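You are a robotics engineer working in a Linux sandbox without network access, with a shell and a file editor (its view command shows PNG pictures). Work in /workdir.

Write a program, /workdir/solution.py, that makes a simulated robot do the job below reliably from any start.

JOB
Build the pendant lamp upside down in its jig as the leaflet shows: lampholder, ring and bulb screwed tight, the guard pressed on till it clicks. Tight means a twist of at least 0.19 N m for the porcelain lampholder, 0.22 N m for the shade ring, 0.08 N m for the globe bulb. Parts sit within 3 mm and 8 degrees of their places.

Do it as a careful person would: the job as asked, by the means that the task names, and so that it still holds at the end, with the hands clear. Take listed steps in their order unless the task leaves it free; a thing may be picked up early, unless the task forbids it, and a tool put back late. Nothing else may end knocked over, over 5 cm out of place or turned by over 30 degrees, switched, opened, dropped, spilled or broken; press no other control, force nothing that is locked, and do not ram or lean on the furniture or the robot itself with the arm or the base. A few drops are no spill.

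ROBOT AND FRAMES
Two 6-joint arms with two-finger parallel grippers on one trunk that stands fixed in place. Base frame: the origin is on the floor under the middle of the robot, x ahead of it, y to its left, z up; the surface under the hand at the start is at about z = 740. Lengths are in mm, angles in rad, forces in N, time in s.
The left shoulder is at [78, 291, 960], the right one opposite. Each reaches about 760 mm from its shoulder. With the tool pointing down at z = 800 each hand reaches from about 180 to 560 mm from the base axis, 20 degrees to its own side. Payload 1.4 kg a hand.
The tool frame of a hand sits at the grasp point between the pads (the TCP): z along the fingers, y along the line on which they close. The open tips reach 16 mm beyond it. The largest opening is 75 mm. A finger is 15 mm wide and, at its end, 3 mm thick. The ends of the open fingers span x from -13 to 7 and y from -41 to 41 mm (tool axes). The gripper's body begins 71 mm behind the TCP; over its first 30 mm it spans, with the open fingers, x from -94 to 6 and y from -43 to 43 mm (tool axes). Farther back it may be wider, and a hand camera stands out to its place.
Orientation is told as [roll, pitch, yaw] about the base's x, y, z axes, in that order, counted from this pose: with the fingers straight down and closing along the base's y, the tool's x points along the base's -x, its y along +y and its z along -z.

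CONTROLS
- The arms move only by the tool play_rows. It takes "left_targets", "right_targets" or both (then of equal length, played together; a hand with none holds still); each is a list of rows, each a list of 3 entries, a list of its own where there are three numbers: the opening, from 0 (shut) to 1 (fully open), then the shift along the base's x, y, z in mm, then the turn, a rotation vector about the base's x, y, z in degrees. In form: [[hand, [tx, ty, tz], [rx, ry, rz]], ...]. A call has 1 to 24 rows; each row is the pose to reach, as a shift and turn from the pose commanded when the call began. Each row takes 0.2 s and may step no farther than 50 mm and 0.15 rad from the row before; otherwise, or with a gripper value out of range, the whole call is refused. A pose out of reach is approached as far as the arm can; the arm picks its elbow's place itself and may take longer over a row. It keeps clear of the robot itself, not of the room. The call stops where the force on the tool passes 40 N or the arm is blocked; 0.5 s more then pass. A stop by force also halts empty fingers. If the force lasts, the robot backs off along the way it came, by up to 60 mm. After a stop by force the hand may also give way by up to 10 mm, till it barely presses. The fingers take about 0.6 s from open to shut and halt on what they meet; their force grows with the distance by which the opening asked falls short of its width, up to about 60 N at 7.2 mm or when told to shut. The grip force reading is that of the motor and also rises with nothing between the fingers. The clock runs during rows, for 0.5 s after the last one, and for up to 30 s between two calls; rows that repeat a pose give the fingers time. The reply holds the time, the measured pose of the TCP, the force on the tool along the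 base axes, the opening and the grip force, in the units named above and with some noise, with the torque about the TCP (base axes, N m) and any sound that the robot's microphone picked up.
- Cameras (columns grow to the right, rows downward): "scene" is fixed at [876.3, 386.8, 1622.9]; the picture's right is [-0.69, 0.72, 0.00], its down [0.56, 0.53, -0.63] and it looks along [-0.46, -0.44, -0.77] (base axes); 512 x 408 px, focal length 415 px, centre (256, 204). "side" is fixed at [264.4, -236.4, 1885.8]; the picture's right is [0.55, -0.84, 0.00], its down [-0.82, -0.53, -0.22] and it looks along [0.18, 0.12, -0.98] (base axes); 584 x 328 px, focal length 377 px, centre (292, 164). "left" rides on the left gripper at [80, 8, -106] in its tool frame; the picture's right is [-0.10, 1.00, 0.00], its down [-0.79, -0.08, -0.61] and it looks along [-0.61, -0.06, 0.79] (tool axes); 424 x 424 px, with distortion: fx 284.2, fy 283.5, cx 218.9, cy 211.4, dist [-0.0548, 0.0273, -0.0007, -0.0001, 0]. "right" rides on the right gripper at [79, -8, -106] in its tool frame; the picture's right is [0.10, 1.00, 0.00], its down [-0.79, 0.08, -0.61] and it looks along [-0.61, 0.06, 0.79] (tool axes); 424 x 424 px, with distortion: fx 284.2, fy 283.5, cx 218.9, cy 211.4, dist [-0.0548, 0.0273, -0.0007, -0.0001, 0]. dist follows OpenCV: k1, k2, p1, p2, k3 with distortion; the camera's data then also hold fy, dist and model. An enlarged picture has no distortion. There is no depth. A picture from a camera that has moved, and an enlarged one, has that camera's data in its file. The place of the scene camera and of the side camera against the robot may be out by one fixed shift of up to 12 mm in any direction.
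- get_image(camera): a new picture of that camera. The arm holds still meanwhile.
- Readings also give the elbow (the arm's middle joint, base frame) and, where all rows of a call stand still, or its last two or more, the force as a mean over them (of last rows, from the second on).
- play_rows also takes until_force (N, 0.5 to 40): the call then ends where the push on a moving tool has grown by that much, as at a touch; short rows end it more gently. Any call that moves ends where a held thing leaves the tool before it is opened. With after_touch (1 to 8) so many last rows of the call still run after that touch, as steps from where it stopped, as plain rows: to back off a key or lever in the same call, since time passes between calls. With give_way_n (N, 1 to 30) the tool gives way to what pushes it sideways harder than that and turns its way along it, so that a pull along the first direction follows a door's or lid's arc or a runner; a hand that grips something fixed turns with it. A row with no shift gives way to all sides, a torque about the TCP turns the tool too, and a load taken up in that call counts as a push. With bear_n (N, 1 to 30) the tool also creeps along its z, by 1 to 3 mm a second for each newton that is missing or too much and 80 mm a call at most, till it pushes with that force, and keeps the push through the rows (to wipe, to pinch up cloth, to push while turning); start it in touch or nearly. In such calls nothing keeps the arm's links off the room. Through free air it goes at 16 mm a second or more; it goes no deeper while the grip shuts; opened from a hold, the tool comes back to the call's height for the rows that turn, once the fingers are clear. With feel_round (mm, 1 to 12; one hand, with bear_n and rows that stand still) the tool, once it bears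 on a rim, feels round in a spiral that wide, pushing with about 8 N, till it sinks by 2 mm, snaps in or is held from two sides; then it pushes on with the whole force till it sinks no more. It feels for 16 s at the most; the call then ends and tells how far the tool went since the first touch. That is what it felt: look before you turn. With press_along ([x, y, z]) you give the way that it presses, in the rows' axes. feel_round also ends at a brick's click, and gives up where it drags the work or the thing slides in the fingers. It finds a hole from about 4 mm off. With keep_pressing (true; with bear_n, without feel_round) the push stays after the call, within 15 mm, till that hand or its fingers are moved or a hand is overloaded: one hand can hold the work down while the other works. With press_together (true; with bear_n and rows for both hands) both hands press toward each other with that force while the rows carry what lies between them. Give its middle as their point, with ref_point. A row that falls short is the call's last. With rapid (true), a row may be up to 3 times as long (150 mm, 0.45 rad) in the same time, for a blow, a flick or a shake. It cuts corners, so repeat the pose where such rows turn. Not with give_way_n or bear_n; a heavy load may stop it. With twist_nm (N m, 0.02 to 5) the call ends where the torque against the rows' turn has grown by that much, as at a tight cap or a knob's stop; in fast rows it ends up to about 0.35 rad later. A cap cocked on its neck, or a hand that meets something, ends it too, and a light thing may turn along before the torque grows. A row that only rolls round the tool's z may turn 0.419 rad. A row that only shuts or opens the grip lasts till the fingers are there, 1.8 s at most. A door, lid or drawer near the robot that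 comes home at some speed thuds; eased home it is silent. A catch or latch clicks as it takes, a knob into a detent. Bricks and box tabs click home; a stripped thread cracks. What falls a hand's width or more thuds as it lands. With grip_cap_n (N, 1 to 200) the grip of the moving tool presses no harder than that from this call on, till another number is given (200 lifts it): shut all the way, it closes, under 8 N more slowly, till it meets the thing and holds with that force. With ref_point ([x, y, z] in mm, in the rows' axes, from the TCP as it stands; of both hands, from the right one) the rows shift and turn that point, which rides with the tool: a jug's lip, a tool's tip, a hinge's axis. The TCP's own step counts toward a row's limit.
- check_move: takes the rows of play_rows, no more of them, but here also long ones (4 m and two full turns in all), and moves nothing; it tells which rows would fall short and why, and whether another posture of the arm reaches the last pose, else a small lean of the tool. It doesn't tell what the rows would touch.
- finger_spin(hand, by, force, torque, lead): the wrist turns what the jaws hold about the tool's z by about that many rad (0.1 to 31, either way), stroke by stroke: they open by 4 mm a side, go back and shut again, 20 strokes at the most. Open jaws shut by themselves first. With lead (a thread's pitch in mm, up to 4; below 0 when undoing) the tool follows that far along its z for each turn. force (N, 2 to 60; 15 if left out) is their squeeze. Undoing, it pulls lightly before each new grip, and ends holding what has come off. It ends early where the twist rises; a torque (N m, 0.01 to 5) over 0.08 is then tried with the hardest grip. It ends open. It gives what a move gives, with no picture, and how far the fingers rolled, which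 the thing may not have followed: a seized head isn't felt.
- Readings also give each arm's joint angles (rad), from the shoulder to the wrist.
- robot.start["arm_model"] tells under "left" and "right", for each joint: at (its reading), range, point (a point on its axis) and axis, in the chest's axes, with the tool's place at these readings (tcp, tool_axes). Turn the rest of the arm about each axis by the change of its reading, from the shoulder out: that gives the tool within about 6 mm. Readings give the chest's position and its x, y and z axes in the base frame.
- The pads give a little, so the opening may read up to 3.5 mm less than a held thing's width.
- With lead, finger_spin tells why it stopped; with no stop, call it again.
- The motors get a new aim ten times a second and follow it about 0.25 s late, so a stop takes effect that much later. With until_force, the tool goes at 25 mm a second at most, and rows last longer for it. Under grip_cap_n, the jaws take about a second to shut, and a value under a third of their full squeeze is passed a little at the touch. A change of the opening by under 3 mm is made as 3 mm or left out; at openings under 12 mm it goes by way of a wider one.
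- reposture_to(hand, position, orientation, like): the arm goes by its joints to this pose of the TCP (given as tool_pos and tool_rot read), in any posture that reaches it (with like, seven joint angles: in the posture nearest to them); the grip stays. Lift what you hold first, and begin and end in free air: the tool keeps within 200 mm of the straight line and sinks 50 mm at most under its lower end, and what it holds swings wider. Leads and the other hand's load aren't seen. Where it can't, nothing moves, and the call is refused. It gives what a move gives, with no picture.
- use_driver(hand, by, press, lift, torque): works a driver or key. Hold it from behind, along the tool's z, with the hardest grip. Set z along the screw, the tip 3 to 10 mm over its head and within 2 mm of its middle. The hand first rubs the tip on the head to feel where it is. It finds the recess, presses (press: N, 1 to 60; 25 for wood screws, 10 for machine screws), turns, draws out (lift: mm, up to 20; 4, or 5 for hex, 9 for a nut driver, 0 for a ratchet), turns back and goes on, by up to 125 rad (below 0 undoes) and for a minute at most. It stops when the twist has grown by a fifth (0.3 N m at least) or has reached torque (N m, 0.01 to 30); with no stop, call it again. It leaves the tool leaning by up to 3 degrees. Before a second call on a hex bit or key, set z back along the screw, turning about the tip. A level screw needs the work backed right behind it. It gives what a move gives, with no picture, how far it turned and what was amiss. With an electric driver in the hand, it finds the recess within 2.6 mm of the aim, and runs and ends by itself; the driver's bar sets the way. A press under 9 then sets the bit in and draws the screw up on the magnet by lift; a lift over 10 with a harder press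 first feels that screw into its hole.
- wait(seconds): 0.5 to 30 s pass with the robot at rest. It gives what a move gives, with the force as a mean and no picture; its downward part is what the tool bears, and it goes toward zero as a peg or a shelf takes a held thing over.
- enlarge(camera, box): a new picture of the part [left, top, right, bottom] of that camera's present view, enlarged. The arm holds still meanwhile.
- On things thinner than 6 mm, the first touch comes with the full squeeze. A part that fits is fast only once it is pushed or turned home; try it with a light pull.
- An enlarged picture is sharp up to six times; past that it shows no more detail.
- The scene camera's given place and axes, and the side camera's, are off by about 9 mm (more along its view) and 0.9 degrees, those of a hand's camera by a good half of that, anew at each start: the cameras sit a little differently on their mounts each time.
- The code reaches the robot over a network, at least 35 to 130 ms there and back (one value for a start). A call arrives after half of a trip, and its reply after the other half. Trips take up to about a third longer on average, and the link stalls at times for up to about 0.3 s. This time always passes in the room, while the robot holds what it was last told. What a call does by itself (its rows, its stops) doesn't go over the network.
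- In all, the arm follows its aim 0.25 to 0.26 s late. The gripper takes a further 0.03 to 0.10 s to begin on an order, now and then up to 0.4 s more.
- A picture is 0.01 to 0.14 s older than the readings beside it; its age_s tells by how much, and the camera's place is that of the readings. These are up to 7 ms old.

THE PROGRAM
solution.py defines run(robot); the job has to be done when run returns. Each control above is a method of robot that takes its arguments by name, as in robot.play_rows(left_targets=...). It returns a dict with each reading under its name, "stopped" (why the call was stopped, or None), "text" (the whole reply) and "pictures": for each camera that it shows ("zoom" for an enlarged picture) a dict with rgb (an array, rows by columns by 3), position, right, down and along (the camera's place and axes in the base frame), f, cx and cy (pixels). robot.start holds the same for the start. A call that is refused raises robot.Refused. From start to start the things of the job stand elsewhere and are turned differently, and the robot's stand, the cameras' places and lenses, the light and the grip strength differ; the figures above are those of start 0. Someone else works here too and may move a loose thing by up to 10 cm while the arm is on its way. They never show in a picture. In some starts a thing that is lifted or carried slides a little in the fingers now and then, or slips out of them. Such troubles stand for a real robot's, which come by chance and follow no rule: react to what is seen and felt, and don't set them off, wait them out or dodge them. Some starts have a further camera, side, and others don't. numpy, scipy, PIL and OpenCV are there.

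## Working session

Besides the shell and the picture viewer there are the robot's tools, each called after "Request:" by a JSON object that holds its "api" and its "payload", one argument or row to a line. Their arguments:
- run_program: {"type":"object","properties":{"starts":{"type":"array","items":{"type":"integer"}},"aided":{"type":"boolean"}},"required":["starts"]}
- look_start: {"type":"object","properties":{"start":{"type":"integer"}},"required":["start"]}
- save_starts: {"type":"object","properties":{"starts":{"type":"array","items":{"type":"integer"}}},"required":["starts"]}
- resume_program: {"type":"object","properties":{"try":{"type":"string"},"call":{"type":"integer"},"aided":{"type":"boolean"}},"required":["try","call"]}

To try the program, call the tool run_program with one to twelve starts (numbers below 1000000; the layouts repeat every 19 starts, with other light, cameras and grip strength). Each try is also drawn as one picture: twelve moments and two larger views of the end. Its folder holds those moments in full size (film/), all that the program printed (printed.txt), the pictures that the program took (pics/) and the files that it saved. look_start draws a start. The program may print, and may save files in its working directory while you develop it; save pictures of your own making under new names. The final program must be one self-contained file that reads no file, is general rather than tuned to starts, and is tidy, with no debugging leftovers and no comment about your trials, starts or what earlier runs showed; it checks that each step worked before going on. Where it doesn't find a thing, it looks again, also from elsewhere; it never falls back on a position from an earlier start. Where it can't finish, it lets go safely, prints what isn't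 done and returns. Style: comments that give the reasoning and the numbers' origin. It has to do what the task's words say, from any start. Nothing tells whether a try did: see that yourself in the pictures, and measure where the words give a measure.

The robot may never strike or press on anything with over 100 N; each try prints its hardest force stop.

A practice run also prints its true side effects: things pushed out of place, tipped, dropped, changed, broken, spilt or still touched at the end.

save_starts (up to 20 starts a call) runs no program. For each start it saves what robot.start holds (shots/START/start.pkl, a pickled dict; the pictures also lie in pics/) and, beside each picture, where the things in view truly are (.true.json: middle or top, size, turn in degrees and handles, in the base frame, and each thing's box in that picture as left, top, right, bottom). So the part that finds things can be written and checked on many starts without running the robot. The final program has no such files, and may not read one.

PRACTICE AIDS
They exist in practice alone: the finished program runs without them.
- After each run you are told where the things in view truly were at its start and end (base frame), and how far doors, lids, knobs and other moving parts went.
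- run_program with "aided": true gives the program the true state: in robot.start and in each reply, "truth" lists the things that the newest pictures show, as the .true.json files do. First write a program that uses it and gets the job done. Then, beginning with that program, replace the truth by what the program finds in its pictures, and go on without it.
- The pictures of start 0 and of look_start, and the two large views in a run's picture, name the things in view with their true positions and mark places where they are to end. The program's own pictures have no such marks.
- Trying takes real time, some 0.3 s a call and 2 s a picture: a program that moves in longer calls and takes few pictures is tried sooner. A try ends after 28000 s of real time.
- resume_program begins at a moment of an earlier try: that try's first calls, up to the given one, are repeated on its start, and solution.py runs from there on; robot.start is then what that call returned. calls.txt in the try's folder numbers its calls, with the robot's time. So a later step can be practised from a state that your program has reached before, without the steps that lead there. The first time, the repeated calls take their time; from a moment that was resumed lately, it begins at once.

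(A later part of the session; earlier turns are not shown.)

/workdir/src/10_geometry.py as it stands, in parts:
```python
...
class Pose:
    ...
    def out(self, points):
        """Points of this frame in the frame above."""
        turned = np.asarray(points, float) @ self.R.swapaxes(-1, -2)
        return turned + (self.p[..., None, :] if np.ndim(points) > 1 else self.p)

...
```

```bash
cd /workdir && python3 - <<'E'
import glob,re
for d in sorted(glob.glob('runs/054_*')):
    L=open(d+'/dbg.txt').read().split('\n'); out=[]; ms=[]; kind=None
    for l in L:
        if l.startswith('screw'): kind=l.split()[1]; ms=[]
        m=re.match(r'(-?\d+)d t .* M \[(.*?)\] w .* stop (.*)',l)
        if m: ms.append((int(m[1]),float(m[2].split()[2]),m[3][:4]))
        if l.startswith('SEATED') and kind: out.append(f"{kind}: "+' '.join(f"{a}°/{b}" for a,b,c in ms[-2:])); kind=None
    print(d[5:], ' | '.join(out), '| snap' if any('snap' in l for l in L) else '| NO SNAP')
E
```

```text
054_start82 lampholder: 16°/-0.0 1°/0.0 | ring: 22°/0.0 1°/0.0 | bulb: 4°/-0.1 1°/-0.0 | snap
054_start83 lampholder: 15°/0.1 0°/0.0 | ring: 22°/0.0 0°/0.1 | bulb: 3°/0.0 1°/-0.0 | snap
054_start84 lampholder: 15°/0.0 0°/0.1 | ring: 11°/0.1 1°/0.0 | bulb: 3°/0.1 1°/0.0 | snap
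054_start85 lampholder: 20°/0.1 1°/0.0 | ring: 16°/0.1 1°/0.1 | bulb: 7°/0.1 0°/0.0 | snap
054_start86 lampholder: 16°/0.0 0°/0.1 | ring: 11°/0.0 3°/-0.0 | bulb: 119°/0.2 6°/-0.0 | snap
054_start87 lampholder: 16°/0.0 1°/0.0 | ring: 7°/-0.0 3°/0.0 | bulb: 4°/0.1 0°/-0.0 | snap
```

Request:
{"api": "run_program", "payload": {
  "starts": [96,97,98,99,100,101,102]
}}

```text
start 96: the program ran to its end; ended at 1262 s after 554 calls; force stops 0; side effects: none; picture: runs/056_start96/film.png
truly, at the start (base frame, mm): socket cup middle [365.0, -221.0, 766.0], turned 130.0 degrees; shade gasket middle [512.0, -408.0, 744.0], turned -77.0 degrees; dome shade middle [602.0, 58.0, 777.0], turned 12.0 degrees; shade gasket middle [441.0, -219.0, 744.0], turned 62.0 degrees; porcelain lampholder middle [417.0, 157.0, 769.0], turned 41.0 degrees; shade ring middle [394.0, -568.0, 747.0], turned -100.0 degrees; globe bulb middle [526.0, -162.0, 759.0], turned 136.0 degrees; wire guard middle [580.0, -587.0, 771.0], turned -170.0 degrees; parts block middle [405.0, -20.0, 755.0], turned -90.0 degrees
truly, at the end (base frame, mm): socket cup middle [560.0, -270.0, 792.0], turned -34.0 degrees; shade gasket middle [560.0, -269.0, 842.0], turned -76.0 degrees; dome shade middle [560.0, -270.0, 873.0], turned -62.0 degrees; shade gasket middle [560.0, -270.0, 831.0], turned 57.0 degrees; porcelain lampholder middle [560.0, -270.0, 835.0], turned -82.0 degrees; shade ring middle [560.0, -270.0, 853.0], turned -107.0 degrees; globe bulb middle [560.0, -270.0, 883.0], turned -129.0 degrees; wire guard middle [560.0, -270.0, 934.0], turned -168.0 degrees; oak floor sample middle [400.0, 770.0, 748.0], turned -98.0 degrees
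Setback: the bulb isn't where it was.
The lamp is built.

start 97: the program ran to its end; ended at 1382 s after 612 calls; force stops 1, the hardest at 40 N; side effects: none; picture: runs/056_start97/film.png
truly, at the start (base frame, mm): socket cup middle [653.0, -22.0, 767.0], turned -48.0 degrees; shade gasket middle [311.0, -275.0, 744.0], turned -132.0 degrees; dome shade middle [632.0, -273.0, 777.0], turned 164.0 degrees; shade gasket middle [213.0, -396.0, 744.0], turned -102.0 degrees; porcelain lampholder middle [681.0, 33.0, 769.0], turned -160.0 degrees; shade ring middle [60.0, -581.0, 747.0], turned -145.0 degrees; globe bulb middle [395.0, -309.0, 759.0], turned 50.0 degrees; wire guard middle [272.0, -645.0, 771.0], turned -127.0 degrees; parts block middle [500.0, -110.0, 755.0], turned -133.0 degrees
truly, at the end (base frame, mm): socket cup middle [453.0, -410.0, 792.0], turned -80.0 degrees; shade gasket middle [453.0, -410.0, 831.0], turned -140.0 degrees; dome shade middle [453.0, -410.0, 873.0], turned -130.0 degrees; shade gasket middle [453.0, -410.0, 842.0], turned -139.0 degrees; porcelain lampholder middle [453.0, -410.0, 835.0], turned 103.0 degrees; shade ring middle [453.0, -410.0, 853.0], turned -154.0 degrees; globe bulb middle [453.0, -410.0, 883.0], turned 162.0 degrees; wire guard middle [453.0, -410.0, 934.0], turned -137.0 degrees
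Setback: the ring isn't where it was.
The lamp is built.

start 98: the program ran to its end; ended at 1288 s after 549 calls; force stops 0; side effects: none; picture: runs/056_start98/film.png
truly, at the start (base frame, mm): socket cup middle [406.0, -269.0, 767.0], turned 9.0 degrees; shade gasket middle [490.0, -384.0, 744.0], turned 46.0 degrees; dome shade middle [652.0, 38.0, 777.0], turned -85.0 degrees; shade gasket middle [382.0, -182.0, 744.0], turned -74.0 degrees; porcelain lampholder middle [465.0, 210.0, 769.0], turned -125.0 degrees; shade ring middle [383.0, -561.0, 747.0], turned -110.0 degrees; globe bulb middle [541.0, -125.0, 759.0], turned 83.0 degrees; wire guard middle [564.0, -568.0, 771.0], turned -1.0 degrees; parts block middle [405.0, -20.0, 755.0], turned -90.0 degrees
truly, at the end (base frame, mm): socket cup middle [560.0, -270.0, 792.0], turned 86.0 degrees; shade gasket middle [560.0, -270.0, 831.0], turned 37.0 degrees; dome shade middle [560.0, -270.0, 873.0], turned -101.0 degrees; shade gasket middle [560.0, -270.0, 842.0], turned -85.0 degrees; porcelain lampholder middle [560.0, -270.0, 835.0], turned 111.0 degrees; shade ring middle [560.0, -270.0, 853.0], turned -117.0 degrees; globe bulb middle [560.0, -270.0, 883.0], turned 99.0 degrees; wire guard middle [560.0, -270.0, 934.0], turned 0.0 degrees; oak floor sample middle [400.0, 770.0, 748.0], turned -98.0 degrees
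Setback: the bulb isn't where it was.
The lamp is built.

start 99: the program ran to its end; ended at 1299 s after 538 calls; force stops 0; side effects: none; picture: runs/056_start99/film.png
truly, at the start (base frame, mm): socket cup middle [430.0, -299.0, 770.0], turned 46.0 degrees; shade gasket middle [660.0, -181.0, 744.0], turned 22.0 degrees; dome shade middle [600.0, -7.0, 777.0], turned 7.0 degrees; shade gasket middle [547.0, -388.0, 744.0], turned 55.0 degrees; porcelain lampholder middle [388.0, 274.0, 769.0], turned 16.0 degrees; shade ring middle [415.0, -627.0, 747.0], turned -102.0 degrees; globe bulb middle [452.0, -209.0, 759.0], turned -161.0 degrees; wire guard middle [617.0, -574.0, 771.0], turned -73.0 degrees; parts block middle [405.0, -20.0, 755.0], turned -90.0 degrees
truly, at the end (base frame, mm): socket cup middle [560.0, -270.0, 792.0], turned 26.0 degrees; shade gasket middle [560.0, -270.0, 842.0], turned 76.0 degrees; dome shade middle [559.0, -270.0, 873.0], turned -4.0 degrees; shade gasket middle [560.0, -269.0, 831.0], turned 36.0 degrees; porcelain lampholder middle [560.0, -270.0, 835.0], turned -107.0 degrees; shade ring middle [560.0, -270.0, 853.0], turned -111.0 degrees; globe bulb middle [560.0, -270.0, 883.0], turned 152.0 degrees; wire guard middle [559.0, -270.0, 934.0], turned -71.0 degrees
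The lamp is built.

start 100: the program ran to its end; ended at 1329 s after 581 calls; force stops 0; side effects: none; picture: runs/056_start100/film.png
truly, at the start (base frame, mm): socket cup middle [590.0, -250.0, 770.0], turned 7.0 degrees; shade gasket middle [373.0, -439.0, 744.0], turned 101.0 degrees; dome shade middle [759.0, -89.0, 777.0], turned 21.0 degrees; shade gasket middle [223.0, -389.0, 744.0], turned -168.0 degrees; porcelain lampholder middle [645.0, 88.0, 769.0], turned 18.0 degrees; shade ring middle [305.0, -331.0, 747.0], turned -55.0 degrees; globe bulb middle [399.0, -155.0, 759.0], turned 74.0 degrees; wire guard middle [268.0, -628.0, 771.0], turned -126.0 degrees; parts block middle [520.0, -53.0, 755.0], turned -135.0 degrees
truly, at the end (base frame, mm): socket cup middle [453.0, -339.0, 792.0], turned -19.0 degrees; shade gasket middle [452.0, -340.0, 831.0], turned 97.0 degrees; dome shade middle [452.0, -339.0, 873.0], turned 68.0 degrees; shade gasket middle [453.0, -340.0, 842.0], turned 146.0 degrees; porcelain lampholder middle [453.0, -339.0, 835.0], turned -26.0 degrees; shade ring middle [453.0, -339.0, 853.0], turned 6.0 degrees; globe bulb middle [453.0, -339.0, 883.0], turned 141.0 degrees; wire guard middle [452.0, -339.0, 934.0], turned -125.0 degrees
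The lamp is built.

start 101: the program ran to its end; ended at 1356 s after 597 calls; force stops 0; side effects: none; picture: runs/056_start101/film.png
truly, at the start (base frame, mm): socket cup middle [392.0, -250.0, 770.0], turned -166.0 degrees; shade gasket middle [487.0, -326.0, 744.0], turned 122.0 degrees; dome shade middle [606.0, 247.0, 777.0], turned -175.0 degrees; shade gasket middle [377.0, -365.0, 744.0], turned -93.0 degrees; porcelain lampholder middle [531.0, 53.0, 769.0], turned 131.0 degrees; shade ring middle [578.0, -340.0, 747.0], turned -108.0 degrees; globe bulb middle [471.0, -88.0, 760.0], turned 53.0 degrees; wire guard middle [629.0, -542.0, 771.0], turned 162.0 degrees; parts block middle [405.0, 80.0, 755.0], turned -90.0 degrees
truly, at the end (base frame, mm): socket cup middle [560.0, -170.0, 792.0], turned -153.0 degrees; dome shade middle [559.0, -170.0, 873.0], turned 177.0 degrees; shade gasket middle [560.0, -171.0, 842.0], turned -132.0 degrees; porcelain lampholder middle [560.0, -170.0, 835.0], turned 108.0 degrees; shade ring middle [560.0, -170.0, 853.0], turned -113.0 degrees; globe bulb middle [560.0, -170.0, 883.0], turned 120.0 degrees; wire guard middle [559.0, -170.0, 934.0], turned 164.0 degrees
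The lamp is built.

start 102: the program ran to its end; ended at 1407 s after 601 calls; force stops 0; side effects: none; picture: runs/056_start102/film.png
truly, at the start (base frame, mm): socket cup middle [494.0, -301.0, 770.0], turned 46.0 degrees; shade gasket middle [356.0, -171.0, 744.0], turned 31.0 degrees; dome shade middle [713.0, -199.0, 777.0], turned 22.0 degrees; shade gasket middle [266.0, -307.0, 744.0], turned 6.0 degrees; porcelain lampholder middle [627.0, -17.0, 769.0], turned -26.0 degrees; shade ring middle [61.0, -494.0, 747.0], turned -97.0 degrees; globe bulb middle [537.0, -441.0, 759.0], turned -82.0 degrees; wire guard middle [250.0, -594.0, 771.0], turned -155.0 degrees; parts block middle [484.0, -88.0, 755.0], turned -135.0 degrees
truly, at the end (base frame, mm): socket cup middle [417.0, -375.0, 792.0], turned 40.0 degrees; shade gasket middle [417.0, -375.0, 842.0], turned 29.0 degrees; dome shade middle [418.0, -374.0, 873.0], turned 93.0 degrees; shade gasket middle [418.0, -375.0, 831.0], turned -37.0 degrees; porcelain lampholder middle [417.0, -375.0, 835.0], turned -71.0 degrees; shade ring middle [417.0, -375.0, 853.0], turned 87.0 degrees; globe bulb middle [417.0, -375.0, 883.0], turned 116.0 degrees; wire guard middle [418.0, -374.0, 934.0], turned -164.0 degrees; lamp leaflet middle [589.0, -664.0, 873.0], turned -136.0 degrees
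Setback: the shade isn't where it was.
Setback: the shade has slid 12 mm in the fingers.
The lamp is built.
```

```bash
cd /workdir; grep -v 'play_rows$\|enlarge$' runs/056_start97/calls.txt | head; cat runs/056_start97/printed.txt; ls runs/056_start97/film runs/056_start97/pics | head -30; grep -n 'THREADS =' src_v[1-5]/80_job.py | cut -c1-170
```

```text
Setback: the ring isn't where it was.
The lamp is built.
runs/056_start97/film:
00_0s.png
01_35s.png
02_93s.png
03_148s.png
04_222s.png
05_315s.png
06_491s.png
07_679s.png
08_837s.png
09_979s.png
10_1211s.png
11_1382s.png

runs/056_start97/pics:
000_left.json
000_left.png
000_right.json
000_right.png
000_scene.json
000_scene.png
000_side.json
000_side.png
005_zoom.json
005_zoom.png
008_zoom.json
008_zoom.png
010_zoom.json
010_zoom.png
013_zoom.json
src_v1/80_job.py:25:THREADS = {"lampholder": Thread(1.7, 60, 0.35), "ring": Thread(2.3, 60, 0.4), "bulb": Thread(3.6, 20, 0.2)}
src_v2/80_job.py:25:THREADS = {"lampholder": Thread(1.7, 60, 0.35), "ring": Thread(2.3, 60, 0.4), "bulb": Thread(3.6, 20, 0.2)}
src_v3/80_job.py:26:THREADS = {"lampholder": Thread(1.7, 60, 0.42), "ring": Thread(2.3, 60, 0.5), "bulb": Thread(3.6, 20, 0.22)}
src_v4/80_job.py:27:THREADS = {"lampholder": Thread(1.7, 60, 0.42), "ring": Thread(2.3, 60, 0.5), "bulb": Thread(3.6, 20, 0.22)}
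src_v5/80_job.py:27:THREADS = {"lampholder": Thread(1.7, 60, 0.42), "ring": Thread(2.3, 60, 0.5), "bulb": Thread(3.6, 20, 0.22)}
```

View /workdir/runs/056_start97/film.png

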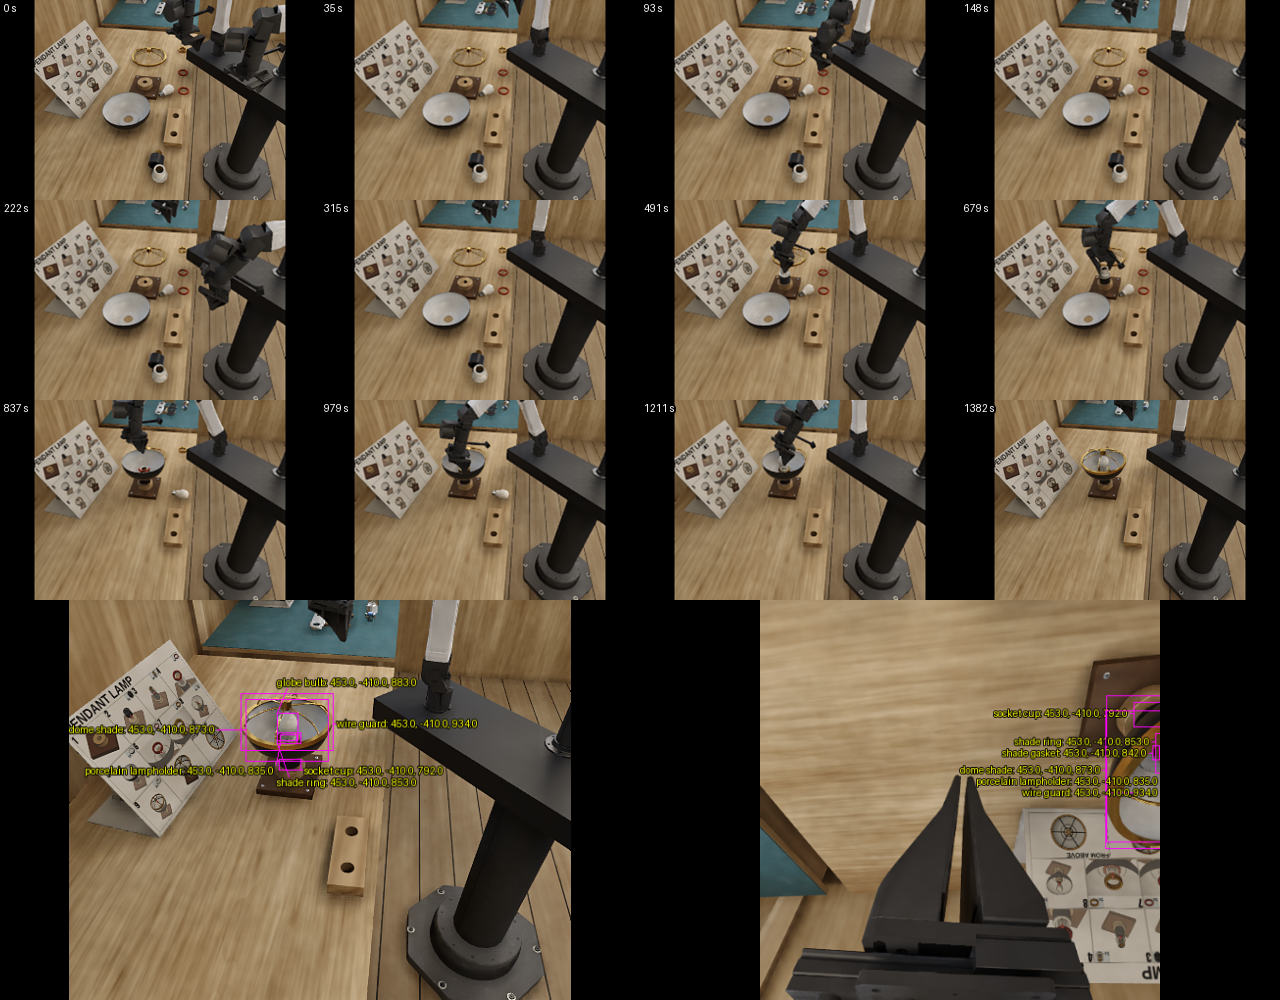

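View /workdir/runs/056_start101/film.png

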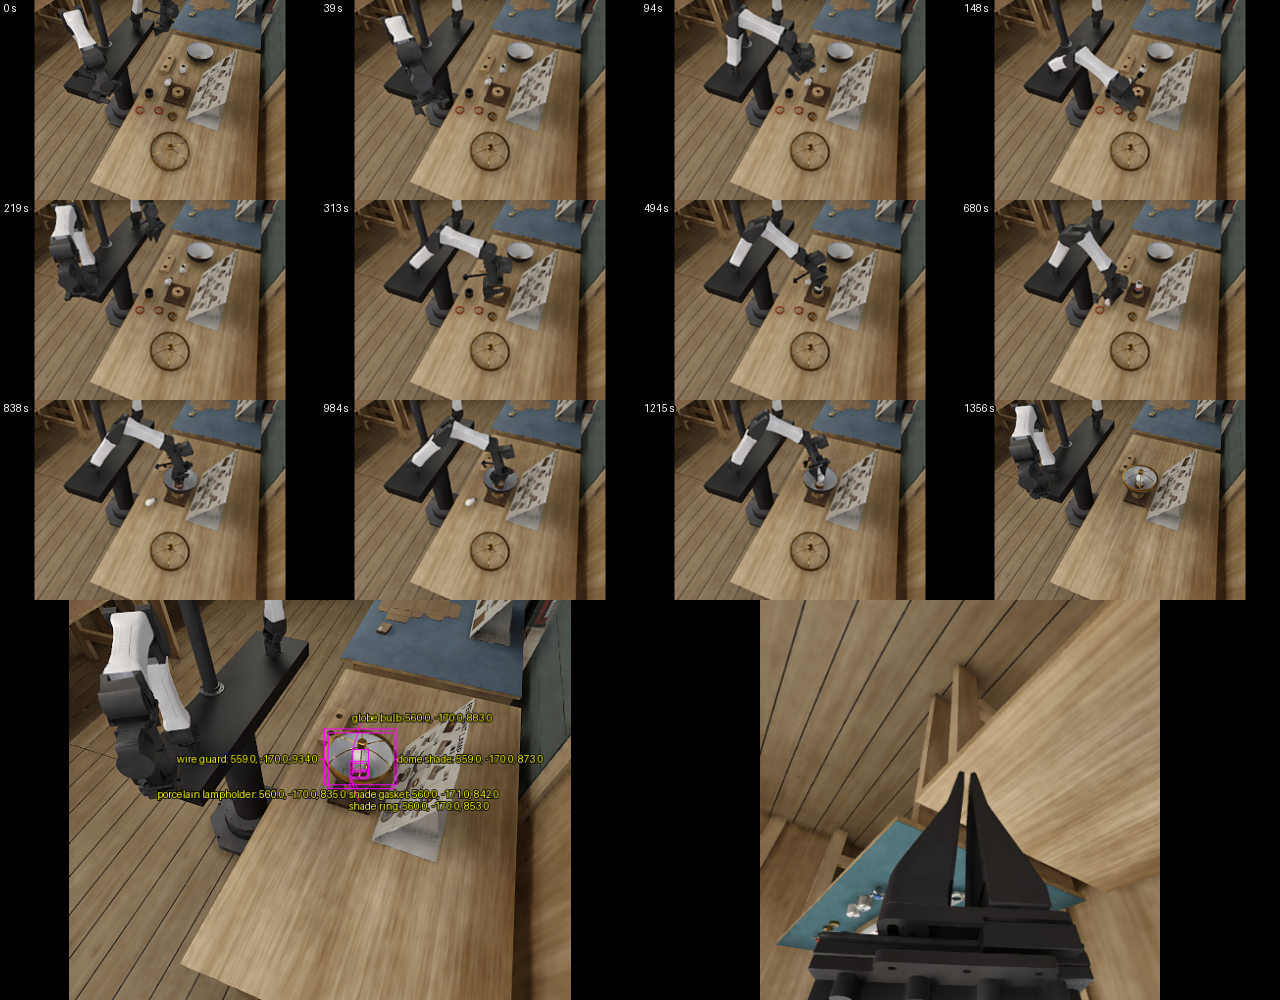

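```bash
cd /workdir && python3 - <<'E'
L=[l.split() for l in open('runs/056_start97/calls.txt')]
t0=0; out=[]
for l in L:
    if not l[0].isdigit(): print(l); continue
    t=float(l[1]); out.append(f"{l[0]}:{'E' if l[3]=='enlarge' else f'{t-t0:.1f}'}"); t0=t
print(' '.join(out[110:]))
E
```

```text
111:3.5 112:3.4 113:E 114:6.3 115:E 116:4.3 117:3.2 118:3.2 119:E 120:3.9 121:4.0 122:3.8 123:E 124:4.9 125:3.7 126:2.6 127:E 128:5.1 129:E 130:3.6 131:E 132:8.4 133:E 134:2.4 135:E 136:1.6 137:1.3 138:1.2 139:1.9 140:2.0 141:E 142:4.0 143:3.4 144:E 145:2.4 146:1.9 147:1.6 148:2.8 149:4.2 150:E 151:2.4 152:E 153:1.6 154:1.3 155:1.4 156:2.0 157:1.9 158:E 159:3.6 160:3.4 161:E 162:4.9 163:E 164:1.9 165:E 166:1.6 167:1.1 168:1.4 169:5.4 170:1.4 171:1.4 172:E 173:1.8 174:2.7 175:E 176:7.3 177:3.8 178:3.5 179:E 180:2.1 181:E 182:1.5 183:1.4 184:1.1 185:2.0 186:1.9 187:E 188:3.3 189:E 190:2.3 191:1.9 192:1.6 193:2.8 194:4.1 195:3.7 196:3.3 197:3.2 198:E 199:2.4 200:E 201:1.5 202:1.4 203:1.2 204:2.4 205:1.9 206:E 207:4.1 208:3.8 209:E 210:2.2 211:E 212:1.6 213:E 214:1.9 215:2.1 216:2.2 217:E 218:2.0 219:2.8 220:E 221:3.7 222:2.1 223:1.4 224:1.3 225:1.4 226:1.8 227:5.4 228:5.3 229:2.0 230:4.6 231:1.1 232:1.6 233:5.5 234:5.3 235:1.6 236:4.6 237:1.1 238:1.6 239:5.4 240:5.3 241:1.6 242:4.6 243:1.1 244:1.6 245:5.4 246:5.3 247:2.0 248:4.6 249:1.1 250:1.6 251:5.3 252:5.4 253:1.6 254:4.5 255:1.2 256:1.6 257:5.4 258:5.3 259:1.6 260:4.6 261:1.1 262:1.6 263:5.3 264:5.4 265:1.6 266:4.5 267:1.2 268:1.5 269:5.4 270:5.4 271:2.0 272:4.5 273:1.2 274:1.6 275:5.3 276:5.8 277:1.6 278:4.5 279:1.2 280:1.5 281:3.9 282:1.6 283:1.1 284:1.2 285:1.6 286:1.1 287:1.5 288:2.8 289:E 290:3.6 291:E 292:2.4 293:E 294:1.6 295:1.4 296:1.3 297:1.7 298:2.0 299:E 300:3.5 301:3.1 302:E 303:1.8 304:E 305:1.6 306:E 307:1.6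 308:1.3 309:E 310:1.8 311:2.8 312:E 313:6.3 314:E 315:2.3 316:E 317:1.5 318:1.4 319:1.4 320:2.5 321:2.0 322:E 323:3.7 324:E 325:2.3 326:1.9 327:2.0 328:2.8 329:3.8 330:E 331:2.3 332:E 333:1.6 334:1.4 335:1.3 336:1.6 337:2.0 338:E 339:5.1 340:E 341:1.8 342:E 343:1.6 344:E 345:1.7 346:1.3 347:1.4 348:1.4 349:1.3 350:1.4 351:E 352:1.8 353:2.8 354:E 355:7.4 356:E 357:2.4 358:E 359:1.6 360:1.3 361:1.4 362:2.2 363:1.9 364:E 365:4.4 366:4.0 367:E 368:1.8 369:E 370:1.5 371:E 372:1.6 373:1.4 374:E 375:1.8 376:2.8 377:E 378:3.7 379:E 380:1.9 381:1.2 382:1.1 383:1.2 384:1.1 385:1.2 386:1.2 387:2.7 388:E 389:2.5 390:E 391:2.1 392:1.1 393:1.2 394:1.2 395:1.2 396:1.1 397:1.2 398:2.9 399:E 400:6.8 401:E 402:2.4 403:E 404:4.7 405:E 406:2.8 407:E 408:5.9 409:E 410:2.1 411:E 412:1.5 413:1.4 414:1.3 415:2.0 416:2.0 417:E 418:4.4 419:4.2 420:E 421:1.8 422:E 423:1.6 424:E 425:1.4 426:1.1 427:1.4 428:1.4 429:E 430:1.7 431:2.8 432:E 433:3.5 434:2.1 435:1.4 436:1.4 437:1.1 438:1.6 439:5.4 440:5.3 441:1.6 442:4.6 443:1.1 444:1.7 445:5.4 446:5.4 447:1.9 448:4.6 449:1.2 450:1.6 451:5.3 452:5.4 453:1.5 454:4.6 455:1.2 456:1.5 457:5.4 458:5.4 459:1.9 460:4.8 461:1.2 462:1.5 463:5.4 464:5.4 465:1.5 466:4.6 467:1.2 468:1.5 469:5.4 470:5.4 471:1.5 472:4.6 473:1.2 474:2.0 475:5.4 476:5.4 477:2.0 478:4.6 479:1.1 480:1.6 481:5.3 482:5.4 483:1.6 484:4.5 485:1.2 486:1.6 487:5.4 488:5.4 489:1.6 490:4.6 491:1.3 492:1.5 493:3.1 494:1.6 495:1.2 496:1.2 497:1.6 498:1.2 499:1.5 500:2.8 501:E 502:5.9 503:E 504:2.4 505:E 506:1.6 507:1.3 508:1.4 509:2.6 510:1.9 511:E 512:4.6 513:4.0 514:E 515:1.7 516:E 517:1.6 518:E 519:1.6 520:2.1 521:2.2 522:2.2 523:E 524:1.8 525:2.7 526:E 527:5.3 528:2.2 529:1.4 530:1.3 531:1.4 532:3.4 533:5.6 534:5.4 535:2.0 536:4.6 537:1.2 538:2.6 539:5.5 540:5.9 541:2.0 542:4.6 543:1.1 544:2.6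 545:5.7 546:5.9 547:1.6 548:4.5 549:1.2 550:2.6 551:5.9 552:5.3 553:2.0 554:4.6 555:1.1 556:2.7 557:5.4 558:5.5 559:2.4 560:4.6 561:1.2 562:2.5 563:5.9 564:8.3 565:1.6 566:4.5 567:1.2 568:2.6 569:1.5 570:1.6 571:2.8 572:E 573:4.4 574:E 575:2.2 576:E 577:1.6 578:1.4 579:1.1 580:1.6 581:2.0 582:E 583:4.4 584:4.0 585:E 586:2.0 587:E 588:1.6 589:E 590:1.7 591:1.4 592:1.4 593:E 594:2.3 595:2.8 596:1.8 597:1.3 598:1.2 599:1.2 600:1.1 601:1.2 602:1.2 603:1.1 604:1.2 605:1.2 606:1.1 607:1.2 608:1.2 609:1.1 610:3.0 611:E 612:4.3
```

```bash
cd /workdir && cat > solution.py <<'E'
def run(robot):
    s = robot.start
    print(s["stopped"], "|", s.get("heard"), "|", s["right_contact_force"], s["right_moment"], s["right_tool_pos"])
E
```

```text
(no output)
```

Request:
{"api": "resume_program", "payload": {
  "try": "056_start97",
  "call": 609
}}

```text
start 97: the program ran to its end; ended at 1375 s after 0 calls; force stops 1, the hardest at 40 N; side effects: lamp guard is still touched; picture: runs/057_start97/film.png
truly, at the start (base frame, mm): socket cup middle [653.0, -22.0, 767.0], turned -48.0 degrees; shade gasket middle [311.0, -275.0, 744.0], turned -132.0 degrees; dome shade middle [632.0, -273.0, 777.0], turned 164.0 degrees; shade gasket middle [213.0, -396.0, 744.0], turned -102.0 degrees; porcelain lampholder middle [681.0, 33.0, 769.0], turned -160.0 degrees; shade ring middle [60.0, -581.0, 747.0], turned -145.0 degrees; globe bulb middle [395.0, -309.0, 759.0], turned 50.0 degrees; wire guard middle [272.0, -645.0, 771.0], turned -127.0 degrees; parts block middle [500.0, -110.0, 755.0], turned -133.0 degrees
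truly, at the end (base frame, mm): socket cup middle [453.0, -410.0, 792.0], turned -81.0 degrees; shade gasket middle [453.0, -410.0, 831.0], turned -140.0 degrees; dome shade middle [454.0, -410.0, 873.0], turned -130.0 degrees; shade gasket middle [453.0, -410.0, 842.0], turned -139.0 degrees; porcelain lampholder middle [453.0, -410.0, 835.0], turned 103.0 degrees; shade ring middle [453.0, -410.0, 854.0], turned -154.0 degrees; globe bulb middle [453.0, -410.0, 883.0], turned 162.0 degrees; wire guard middle [454.0, -410.0, 934.0], turned -137.0 degrees; lamp leaflet middle [699.0, -606.0, 873.0], turned -142.0 degrees; parts block middle [500.0, -110.0, 755.0], turned -133.0 degrees
None | snap | [-4.6, 1.8, 18.0] [0.08, 0.14, 0.0] [450.8, -412.4, 982.1]
```

Request:
{"api": "resume_program", "payload": {
  "try": "056_start97",
  "call": 386
}}

```text
start 97: the program ran to its end; ended at 850 s after 0 calls; force stops 1, the hardest at 40 N; side effects: lamp holder is still touched; lamp gasket is still touched; picture: runs/058_start97/film.png
truly, at the start (base frame, mm): socket cup middle [653.0, -22.0, 767.0], turned -48.0 degrees; shade gasket middle [311.0, -275.0, 744.0], turned -132.0 degrees; dome shade middle [632.0, -273.0, 777.0], turned 164.0 degrees; shade gasket middle [213.0, -396.0, 744.0], turned -102.0 degrees; porcelain lampholder middle [681.0, 33.0, 769.0], turned -160.0 degrees; shade ring middle [60.0, -581.0, 747.0], turned -145.0 degrees; globe bulb middle [395.0, -309.0, 759.0], turned 50.0 degrees; wire guard middle [272.0, -645.0, 771.0], turned -127.0 degrees; parts block middle [500.0, -110.0, 755.0], turned -133.0 degrees
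truly, at the end (base frame, mm): socket cup middle [453.0, -410.0, 792.0], turned -79.0 degrees; shade gasket middle [453.0, -410.0, 831.0], turned -139.0 degrees; dome shade middle [454.0, -410.0, 873.0], turned -128.0 degrees; shade gasket middle [452.0, -410.0, 856.0], turned -138.0 degrees; porcelain lampholder middle [453.0, -410.0, 835.0], turned 104.0 degrees; shade ring middle [60.0, -581.0, 747.0], turned -145.0 degrees; globe bulb middle [352.0, -255.0, 759.0], turned -14.0 degrees; wire guard middle [272.0, -645.0, 771.0], turned -127.0 degrees; lamp leaflet middle [699.0, -606.0, 873.0], turned -142.0 degrees; parts block middle [500.0, -110.0, 755.0], turned -133.0 degrees
None | None | [-3.8, 2.0, 7.5] [0.01, 0.05, 0.05] [451.9, -408.8, 874.8]
```

Request:
{"api": "resume_program", "payload": {
  "try": "056_start97",
  "call": 171
}}

```text
start 97: the program ran to its end; ended at 407 s after 0 calls; force stops 0; side effects: lamp cup is still touched; picture: runs/059_start97/film.png
truly, at the start (base frame, mm): socket cup middle [653.0, -22.0, 767.0], turned -48.0 degrees; shade gasket middle [311.0, -275.0, 744.0], turned -132.0 degrees; dome shade middle [632.0, -273.0, 777.0], turned 164.0 degrees; shade gasket middle [213.0, -396.0, 744.0], turned -102.0 degrees; porcelain lampholder middle [681.0, 33.0, 769.0], turned -160.0 degrees; shade ring middle [60.0, -581.0, 747.0], turned -145.0 degrees; globe bulb middle [395.0, -309.0, 759.0], turned 50.0 degrees; wire guard middle [272.0, -645.0, 771.0], turned -127.0 degrees; parts block middle [500.0, -110.0, 755.0], turned -133.0 degrees
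truly, at the end (base frame, mm): socket cup middle [453.0, -410.0, 793.0], turned -76.0 degrees; shade gasket middle [311.0, -275.0, 744.0], turned -132.0 degrees; dome shade middle [632.0, -273.0, 777.0], turned 164.0 degrees; shade gasket middle [213.0, -396.0, 744.0], turned -102.0 degrees; porcelain lampholder middle [681.0, 33.0, 769.0], turned -160.0 degrees; shade ring middle [60.0, -581.0, 747.0], turned -145.0 degrees; globe bulb middle [395.0, -309.0, 759.0], turned 50.0 degrees; wire guard middle [272.0, -645.0, 771.0], turned -127.0 degrees; parts block middle [500.0, -110.0, 755.0], turned -133.0 degrees; lamp leaflet middle [699.0, -606.0, 873.0], turned -142.0 degrees
None | None | [-1.9, 1.9, 0.3] [-0.06, -0.04, -0.02] [443.6, -413.3, 813.0]
```

Request:
{"api": "resume_program", "payload": {
  "try": "056_start97",
  "call": 281
}}

```text
start 97: the program ran to its end; ended at 690 s after 0 calls; force stops 0; side effects: lamp holder is still touched; picture: runs/060_start97/film.png
truly, at the start (base frame, mm): socket cup middle [653.0, -22.0, 767.0], turned -48.0 degrees; shade gasket middle [311.0, -275.0, 744.0], turned -132.0 degrees; dome shade middle [632.0, -273.0, 777.0], turned 164.0 degrees; shade gasket middle [213.0, -396.0, 744.0], turned -102.0 degrees; porcelain lampholder middle [681.0, 33.0, 769.0], turned -160.0 degrees; shade ring middle [60.0, -581.0, 747.0], turned -145.0 degrees; globe bulb middle [395.0, -309.0, 759.0], turned 50.0 degrees; wire guard middle [272.0, -645.0, 771.0], turned -127.0 degrees; parts block middle [500.0, -110.0, 755.0], turned -133.0 degrees
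truly, at the end (base frame, mm): socket cup middle [453.0, -410.0, 792.0], turned -80.0 degrees; shade gasket middle [311.0, -275.0, 744.0], turned -132.0 degrees; dome shade middle [632.0, -273.0, 777.0], turned 164.0 degrees; shade gasket middle [213.0, -396.0, 744.0], turned -102.0 degrees; porcelain lampholder middle [453.0, -410.0, 835.0], turned 104.0 degrees; shade ring middle [60.0, -581.0, 747.0], turned -145.0 degrees; globe bulb middle [395.0, -309.0, 759.0], turned 50.0 degrees; wire guard middle [272.0, -645.0, 771.0], turned -127.0 degrees; lamp leaflet middle [699.0, -606.0, 873.0], turned -142.0 degrees; parts block middle [500.0, -110.0, 755.0], turned -133.0 degrees
stopped in row 9 (right hand): the torque grew by the amount asked; the commanded pose is now the measured one | None | [-2.6, 0.2, -2.5] [-0.01, -0.02, 0.01] [452.5, -412.3, 858.2]
```

Request:
{"api": "resume_program", "payload": {
  "try": "056_start97",
  "call": 327
}}

```text
start 97: the program ran to its end; ended at 761 s after 0 calls; force stops 1, the hardest at 40 N; side effects: none; picture: runs/061_start97/film.png
truly, at the start (base frame, mm): socket cup middle [653.0, -22.0, 767.0], turned -48.0 degrees; shade gasket middle [311.0, -275.0, 744.0], turned -132.0 degrees; dome shade middle [632.0, -273.0, 777.0], turned 164.0 degrees; shade gasket middle [213.0, -396.0, 744.0], turned -102.0 degrees; porcelain lampholder middle [681.0, 33.0, 769.0], turned -160.0 degrees; shade ring middle [60.0, -581.0, 747.0], turned -145.0 degrees; globe bulb middle [395.0, -309.0, 759.0], turned 50.0 degrees; wire guard middle [272.0, -645.0, 771.0], turned -127.0 degrees; parts block middle [500.0, -110.0, 755.0], turned -133.0 degrees
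truly, at the end (base frame, mm): socket cup middle [453.0, -410.0, 792.0], turned -80.0 degrees; shade gasket middle [453.0, -410.0, 831.0], turned -139.0 degrees; dome shade middle [632.0, -273.0, 777.0], turned 164.0 degrees; shade gasket middle [213.0, -396.0, 744.0], turned -102.0 degrees; porcelain lampholder middle [453.0, -410.0, 835.0], turned 104.0 degrees; shade ring middle [60.0, -581.0, 747.0], turned -145.0 degrees; globe bulb middle [352.0, -255.0, 759.0], turned -14.0 degrees; wire guard middle [272.0, -645.0, 771.0], turned -127.0 degrees; parts block middle [500.0, -110.0, 755.0], turned -133.0 degrees
None | None | [0.0, 0.6, -1.1] [-0.02, -0.02, 0.01] [338.0, -231.1, 770.7]
```

Request:
{"api": "resume_program", "payload": {
  "try": "056_start97",
  "call": 297
}}

```text
start 97: the program ran to its end; ended at 713 s after 0 calls; force stops 1, the hardest at 40 N; side effects: lamp gasket is still touched; picture: runs/062_start97/film.png
truly, at the start (base frame, mm): socket cup middle [653.0, -22.0, 767.0], turned -48.0 degrees; shade gasket middle [311.0, -275.0, 744.0], turned -132.0 degrees; dome shade middle [632.0, -273.0, 777.0], turned 164.0 degrees; shade gasket middle [213.0, -396.0, 744.0], turned -102.0 degrees; porcelain lampholder middle [681.0, 33.0, 769.0], turned -160.0 degrees; shade ring middle [60.0, -581.0, 747.0], turned -145.0 degrees; globe bulb middle [395.0, -309.0, 759.0], turned 50.0 degrees; wire guard middle [272.0, -645.0, 771.0], turned -127.0 degrees; parts block middle [500.0, -110.0, 755.0], turned -133.0 degrees
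truly, at the end (base frame, mm): socket cup middle [453.0, -410.0, 792.0], turned -80.0 degrees; shade gasket middle [313.0, -275.0, 744.0], turned -136.0 degrees; dome shade middle [632.0, -273.0, 777.0], turned 164.0 degrees; shade gasket middle [213.0, -396.0, 744.0], turned -102.0 degrees; porcelain lampholder middle [453.0, -410.0, 835.0], turned 104.0 degrees; shade ring middle [60.0, -581.0, 747.0], turned -145.0 degrees; globe bulb middle [395.0, -309.0, 759.0], turned 50.0 degrees; wire guard middle [272.0, -645.0, 771.0], turned -127.0 degrees; parts block middle [500.0, -110.0, 755.0], turned -133.0 degrees
stopped in row 1 (right hand): the force on the tool passed its limit at 40 N (the readings are from after the stop); the commanded pose is now the measured one | None | [1.0, 0.4, 0.9] [0.03, 0.0, -0.01] [310.5, -297.9, 762.9]
```

View /workdir/runs/062_start97/film.png

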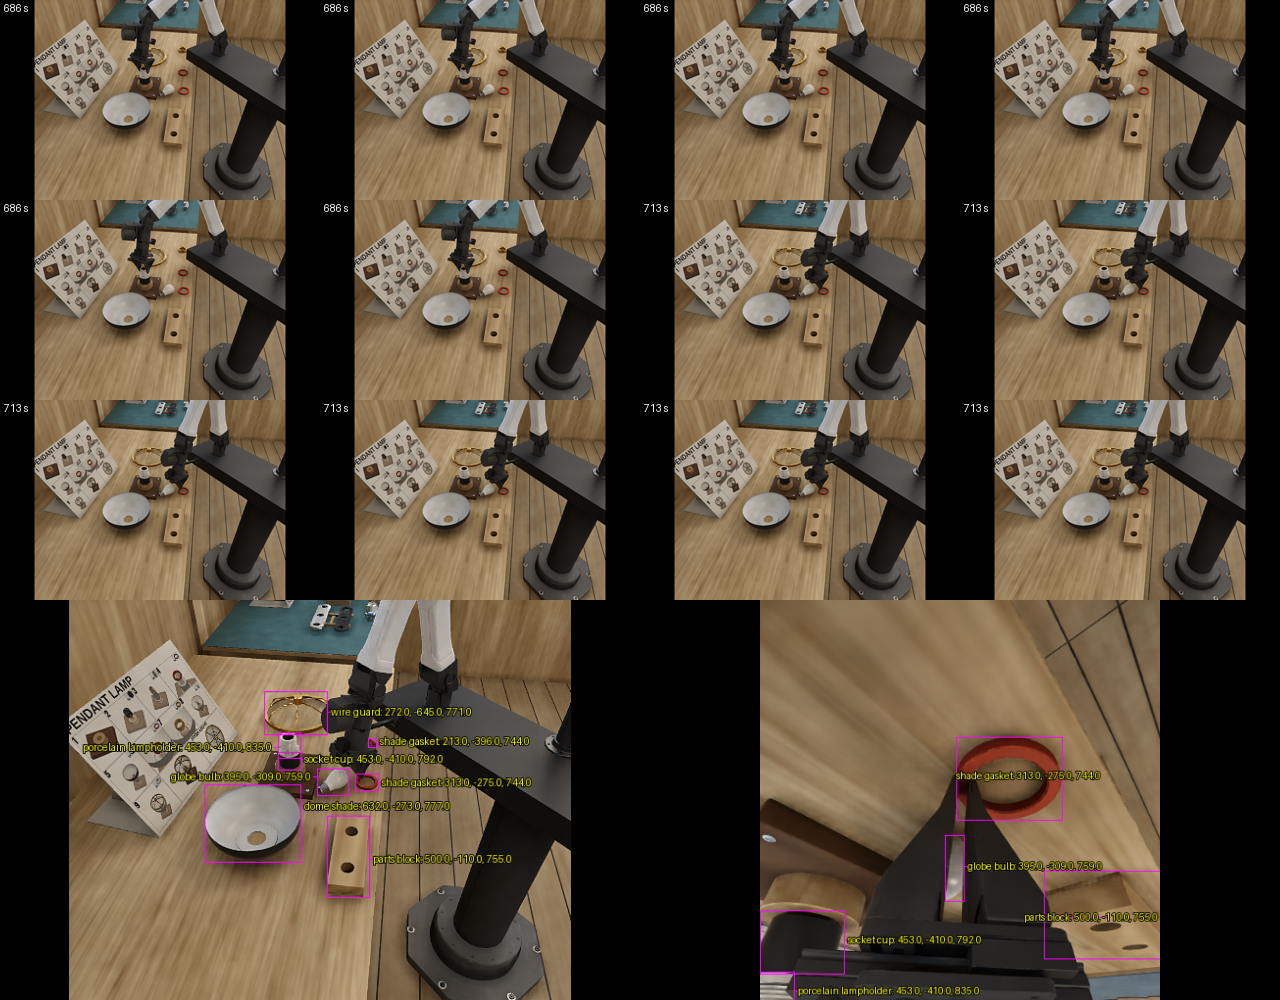

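```bash
cd /workdir && cp final_v1.py solution.py && md5sum solution.py; cat runs/0[345]*/dbg.txt | grep '^grip gasket' | awk '{print int($4/5)*5}' | sort -n | uniq -c; grep -h '^   !' runs/0[345]*/dbg.txt | grep 'passed its limit' | cut -c1-200 | head
```

```text
0ce2e3d094005cacde15117f30f00023  solution.py
      1 0
     48 5
     61 10
     11 15
      6 20
      2 25
      7 30
      8 35
      7 40
      4 45
      1 50
   ! right stopped: stopped in row 1 (right hand): the force on the tool passed its limit at 40 N (the readings are from after the stop); the commanded pose is now the measured one | heard: None F [-3
   ! right stopped: stopped in row 2 (right hand): the force on the tool passed its limit at 40 N (the readings are from after the stop); the commanded pose is now the measured one | heard: None F [-3
   ! right stopped: stopped in row 3 (right hand): the force on the tool passed its limit at 45 N (the readings are from after the stop); the commanded pose is now the measured one | heard: None F [-4
   ! left stopped: stopped in row 2 (left hand): the force on the tool passed its limit at 46 N (the readings are from after the stop); the commanded pose is now the measured one | heard: None F [-0.9
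```

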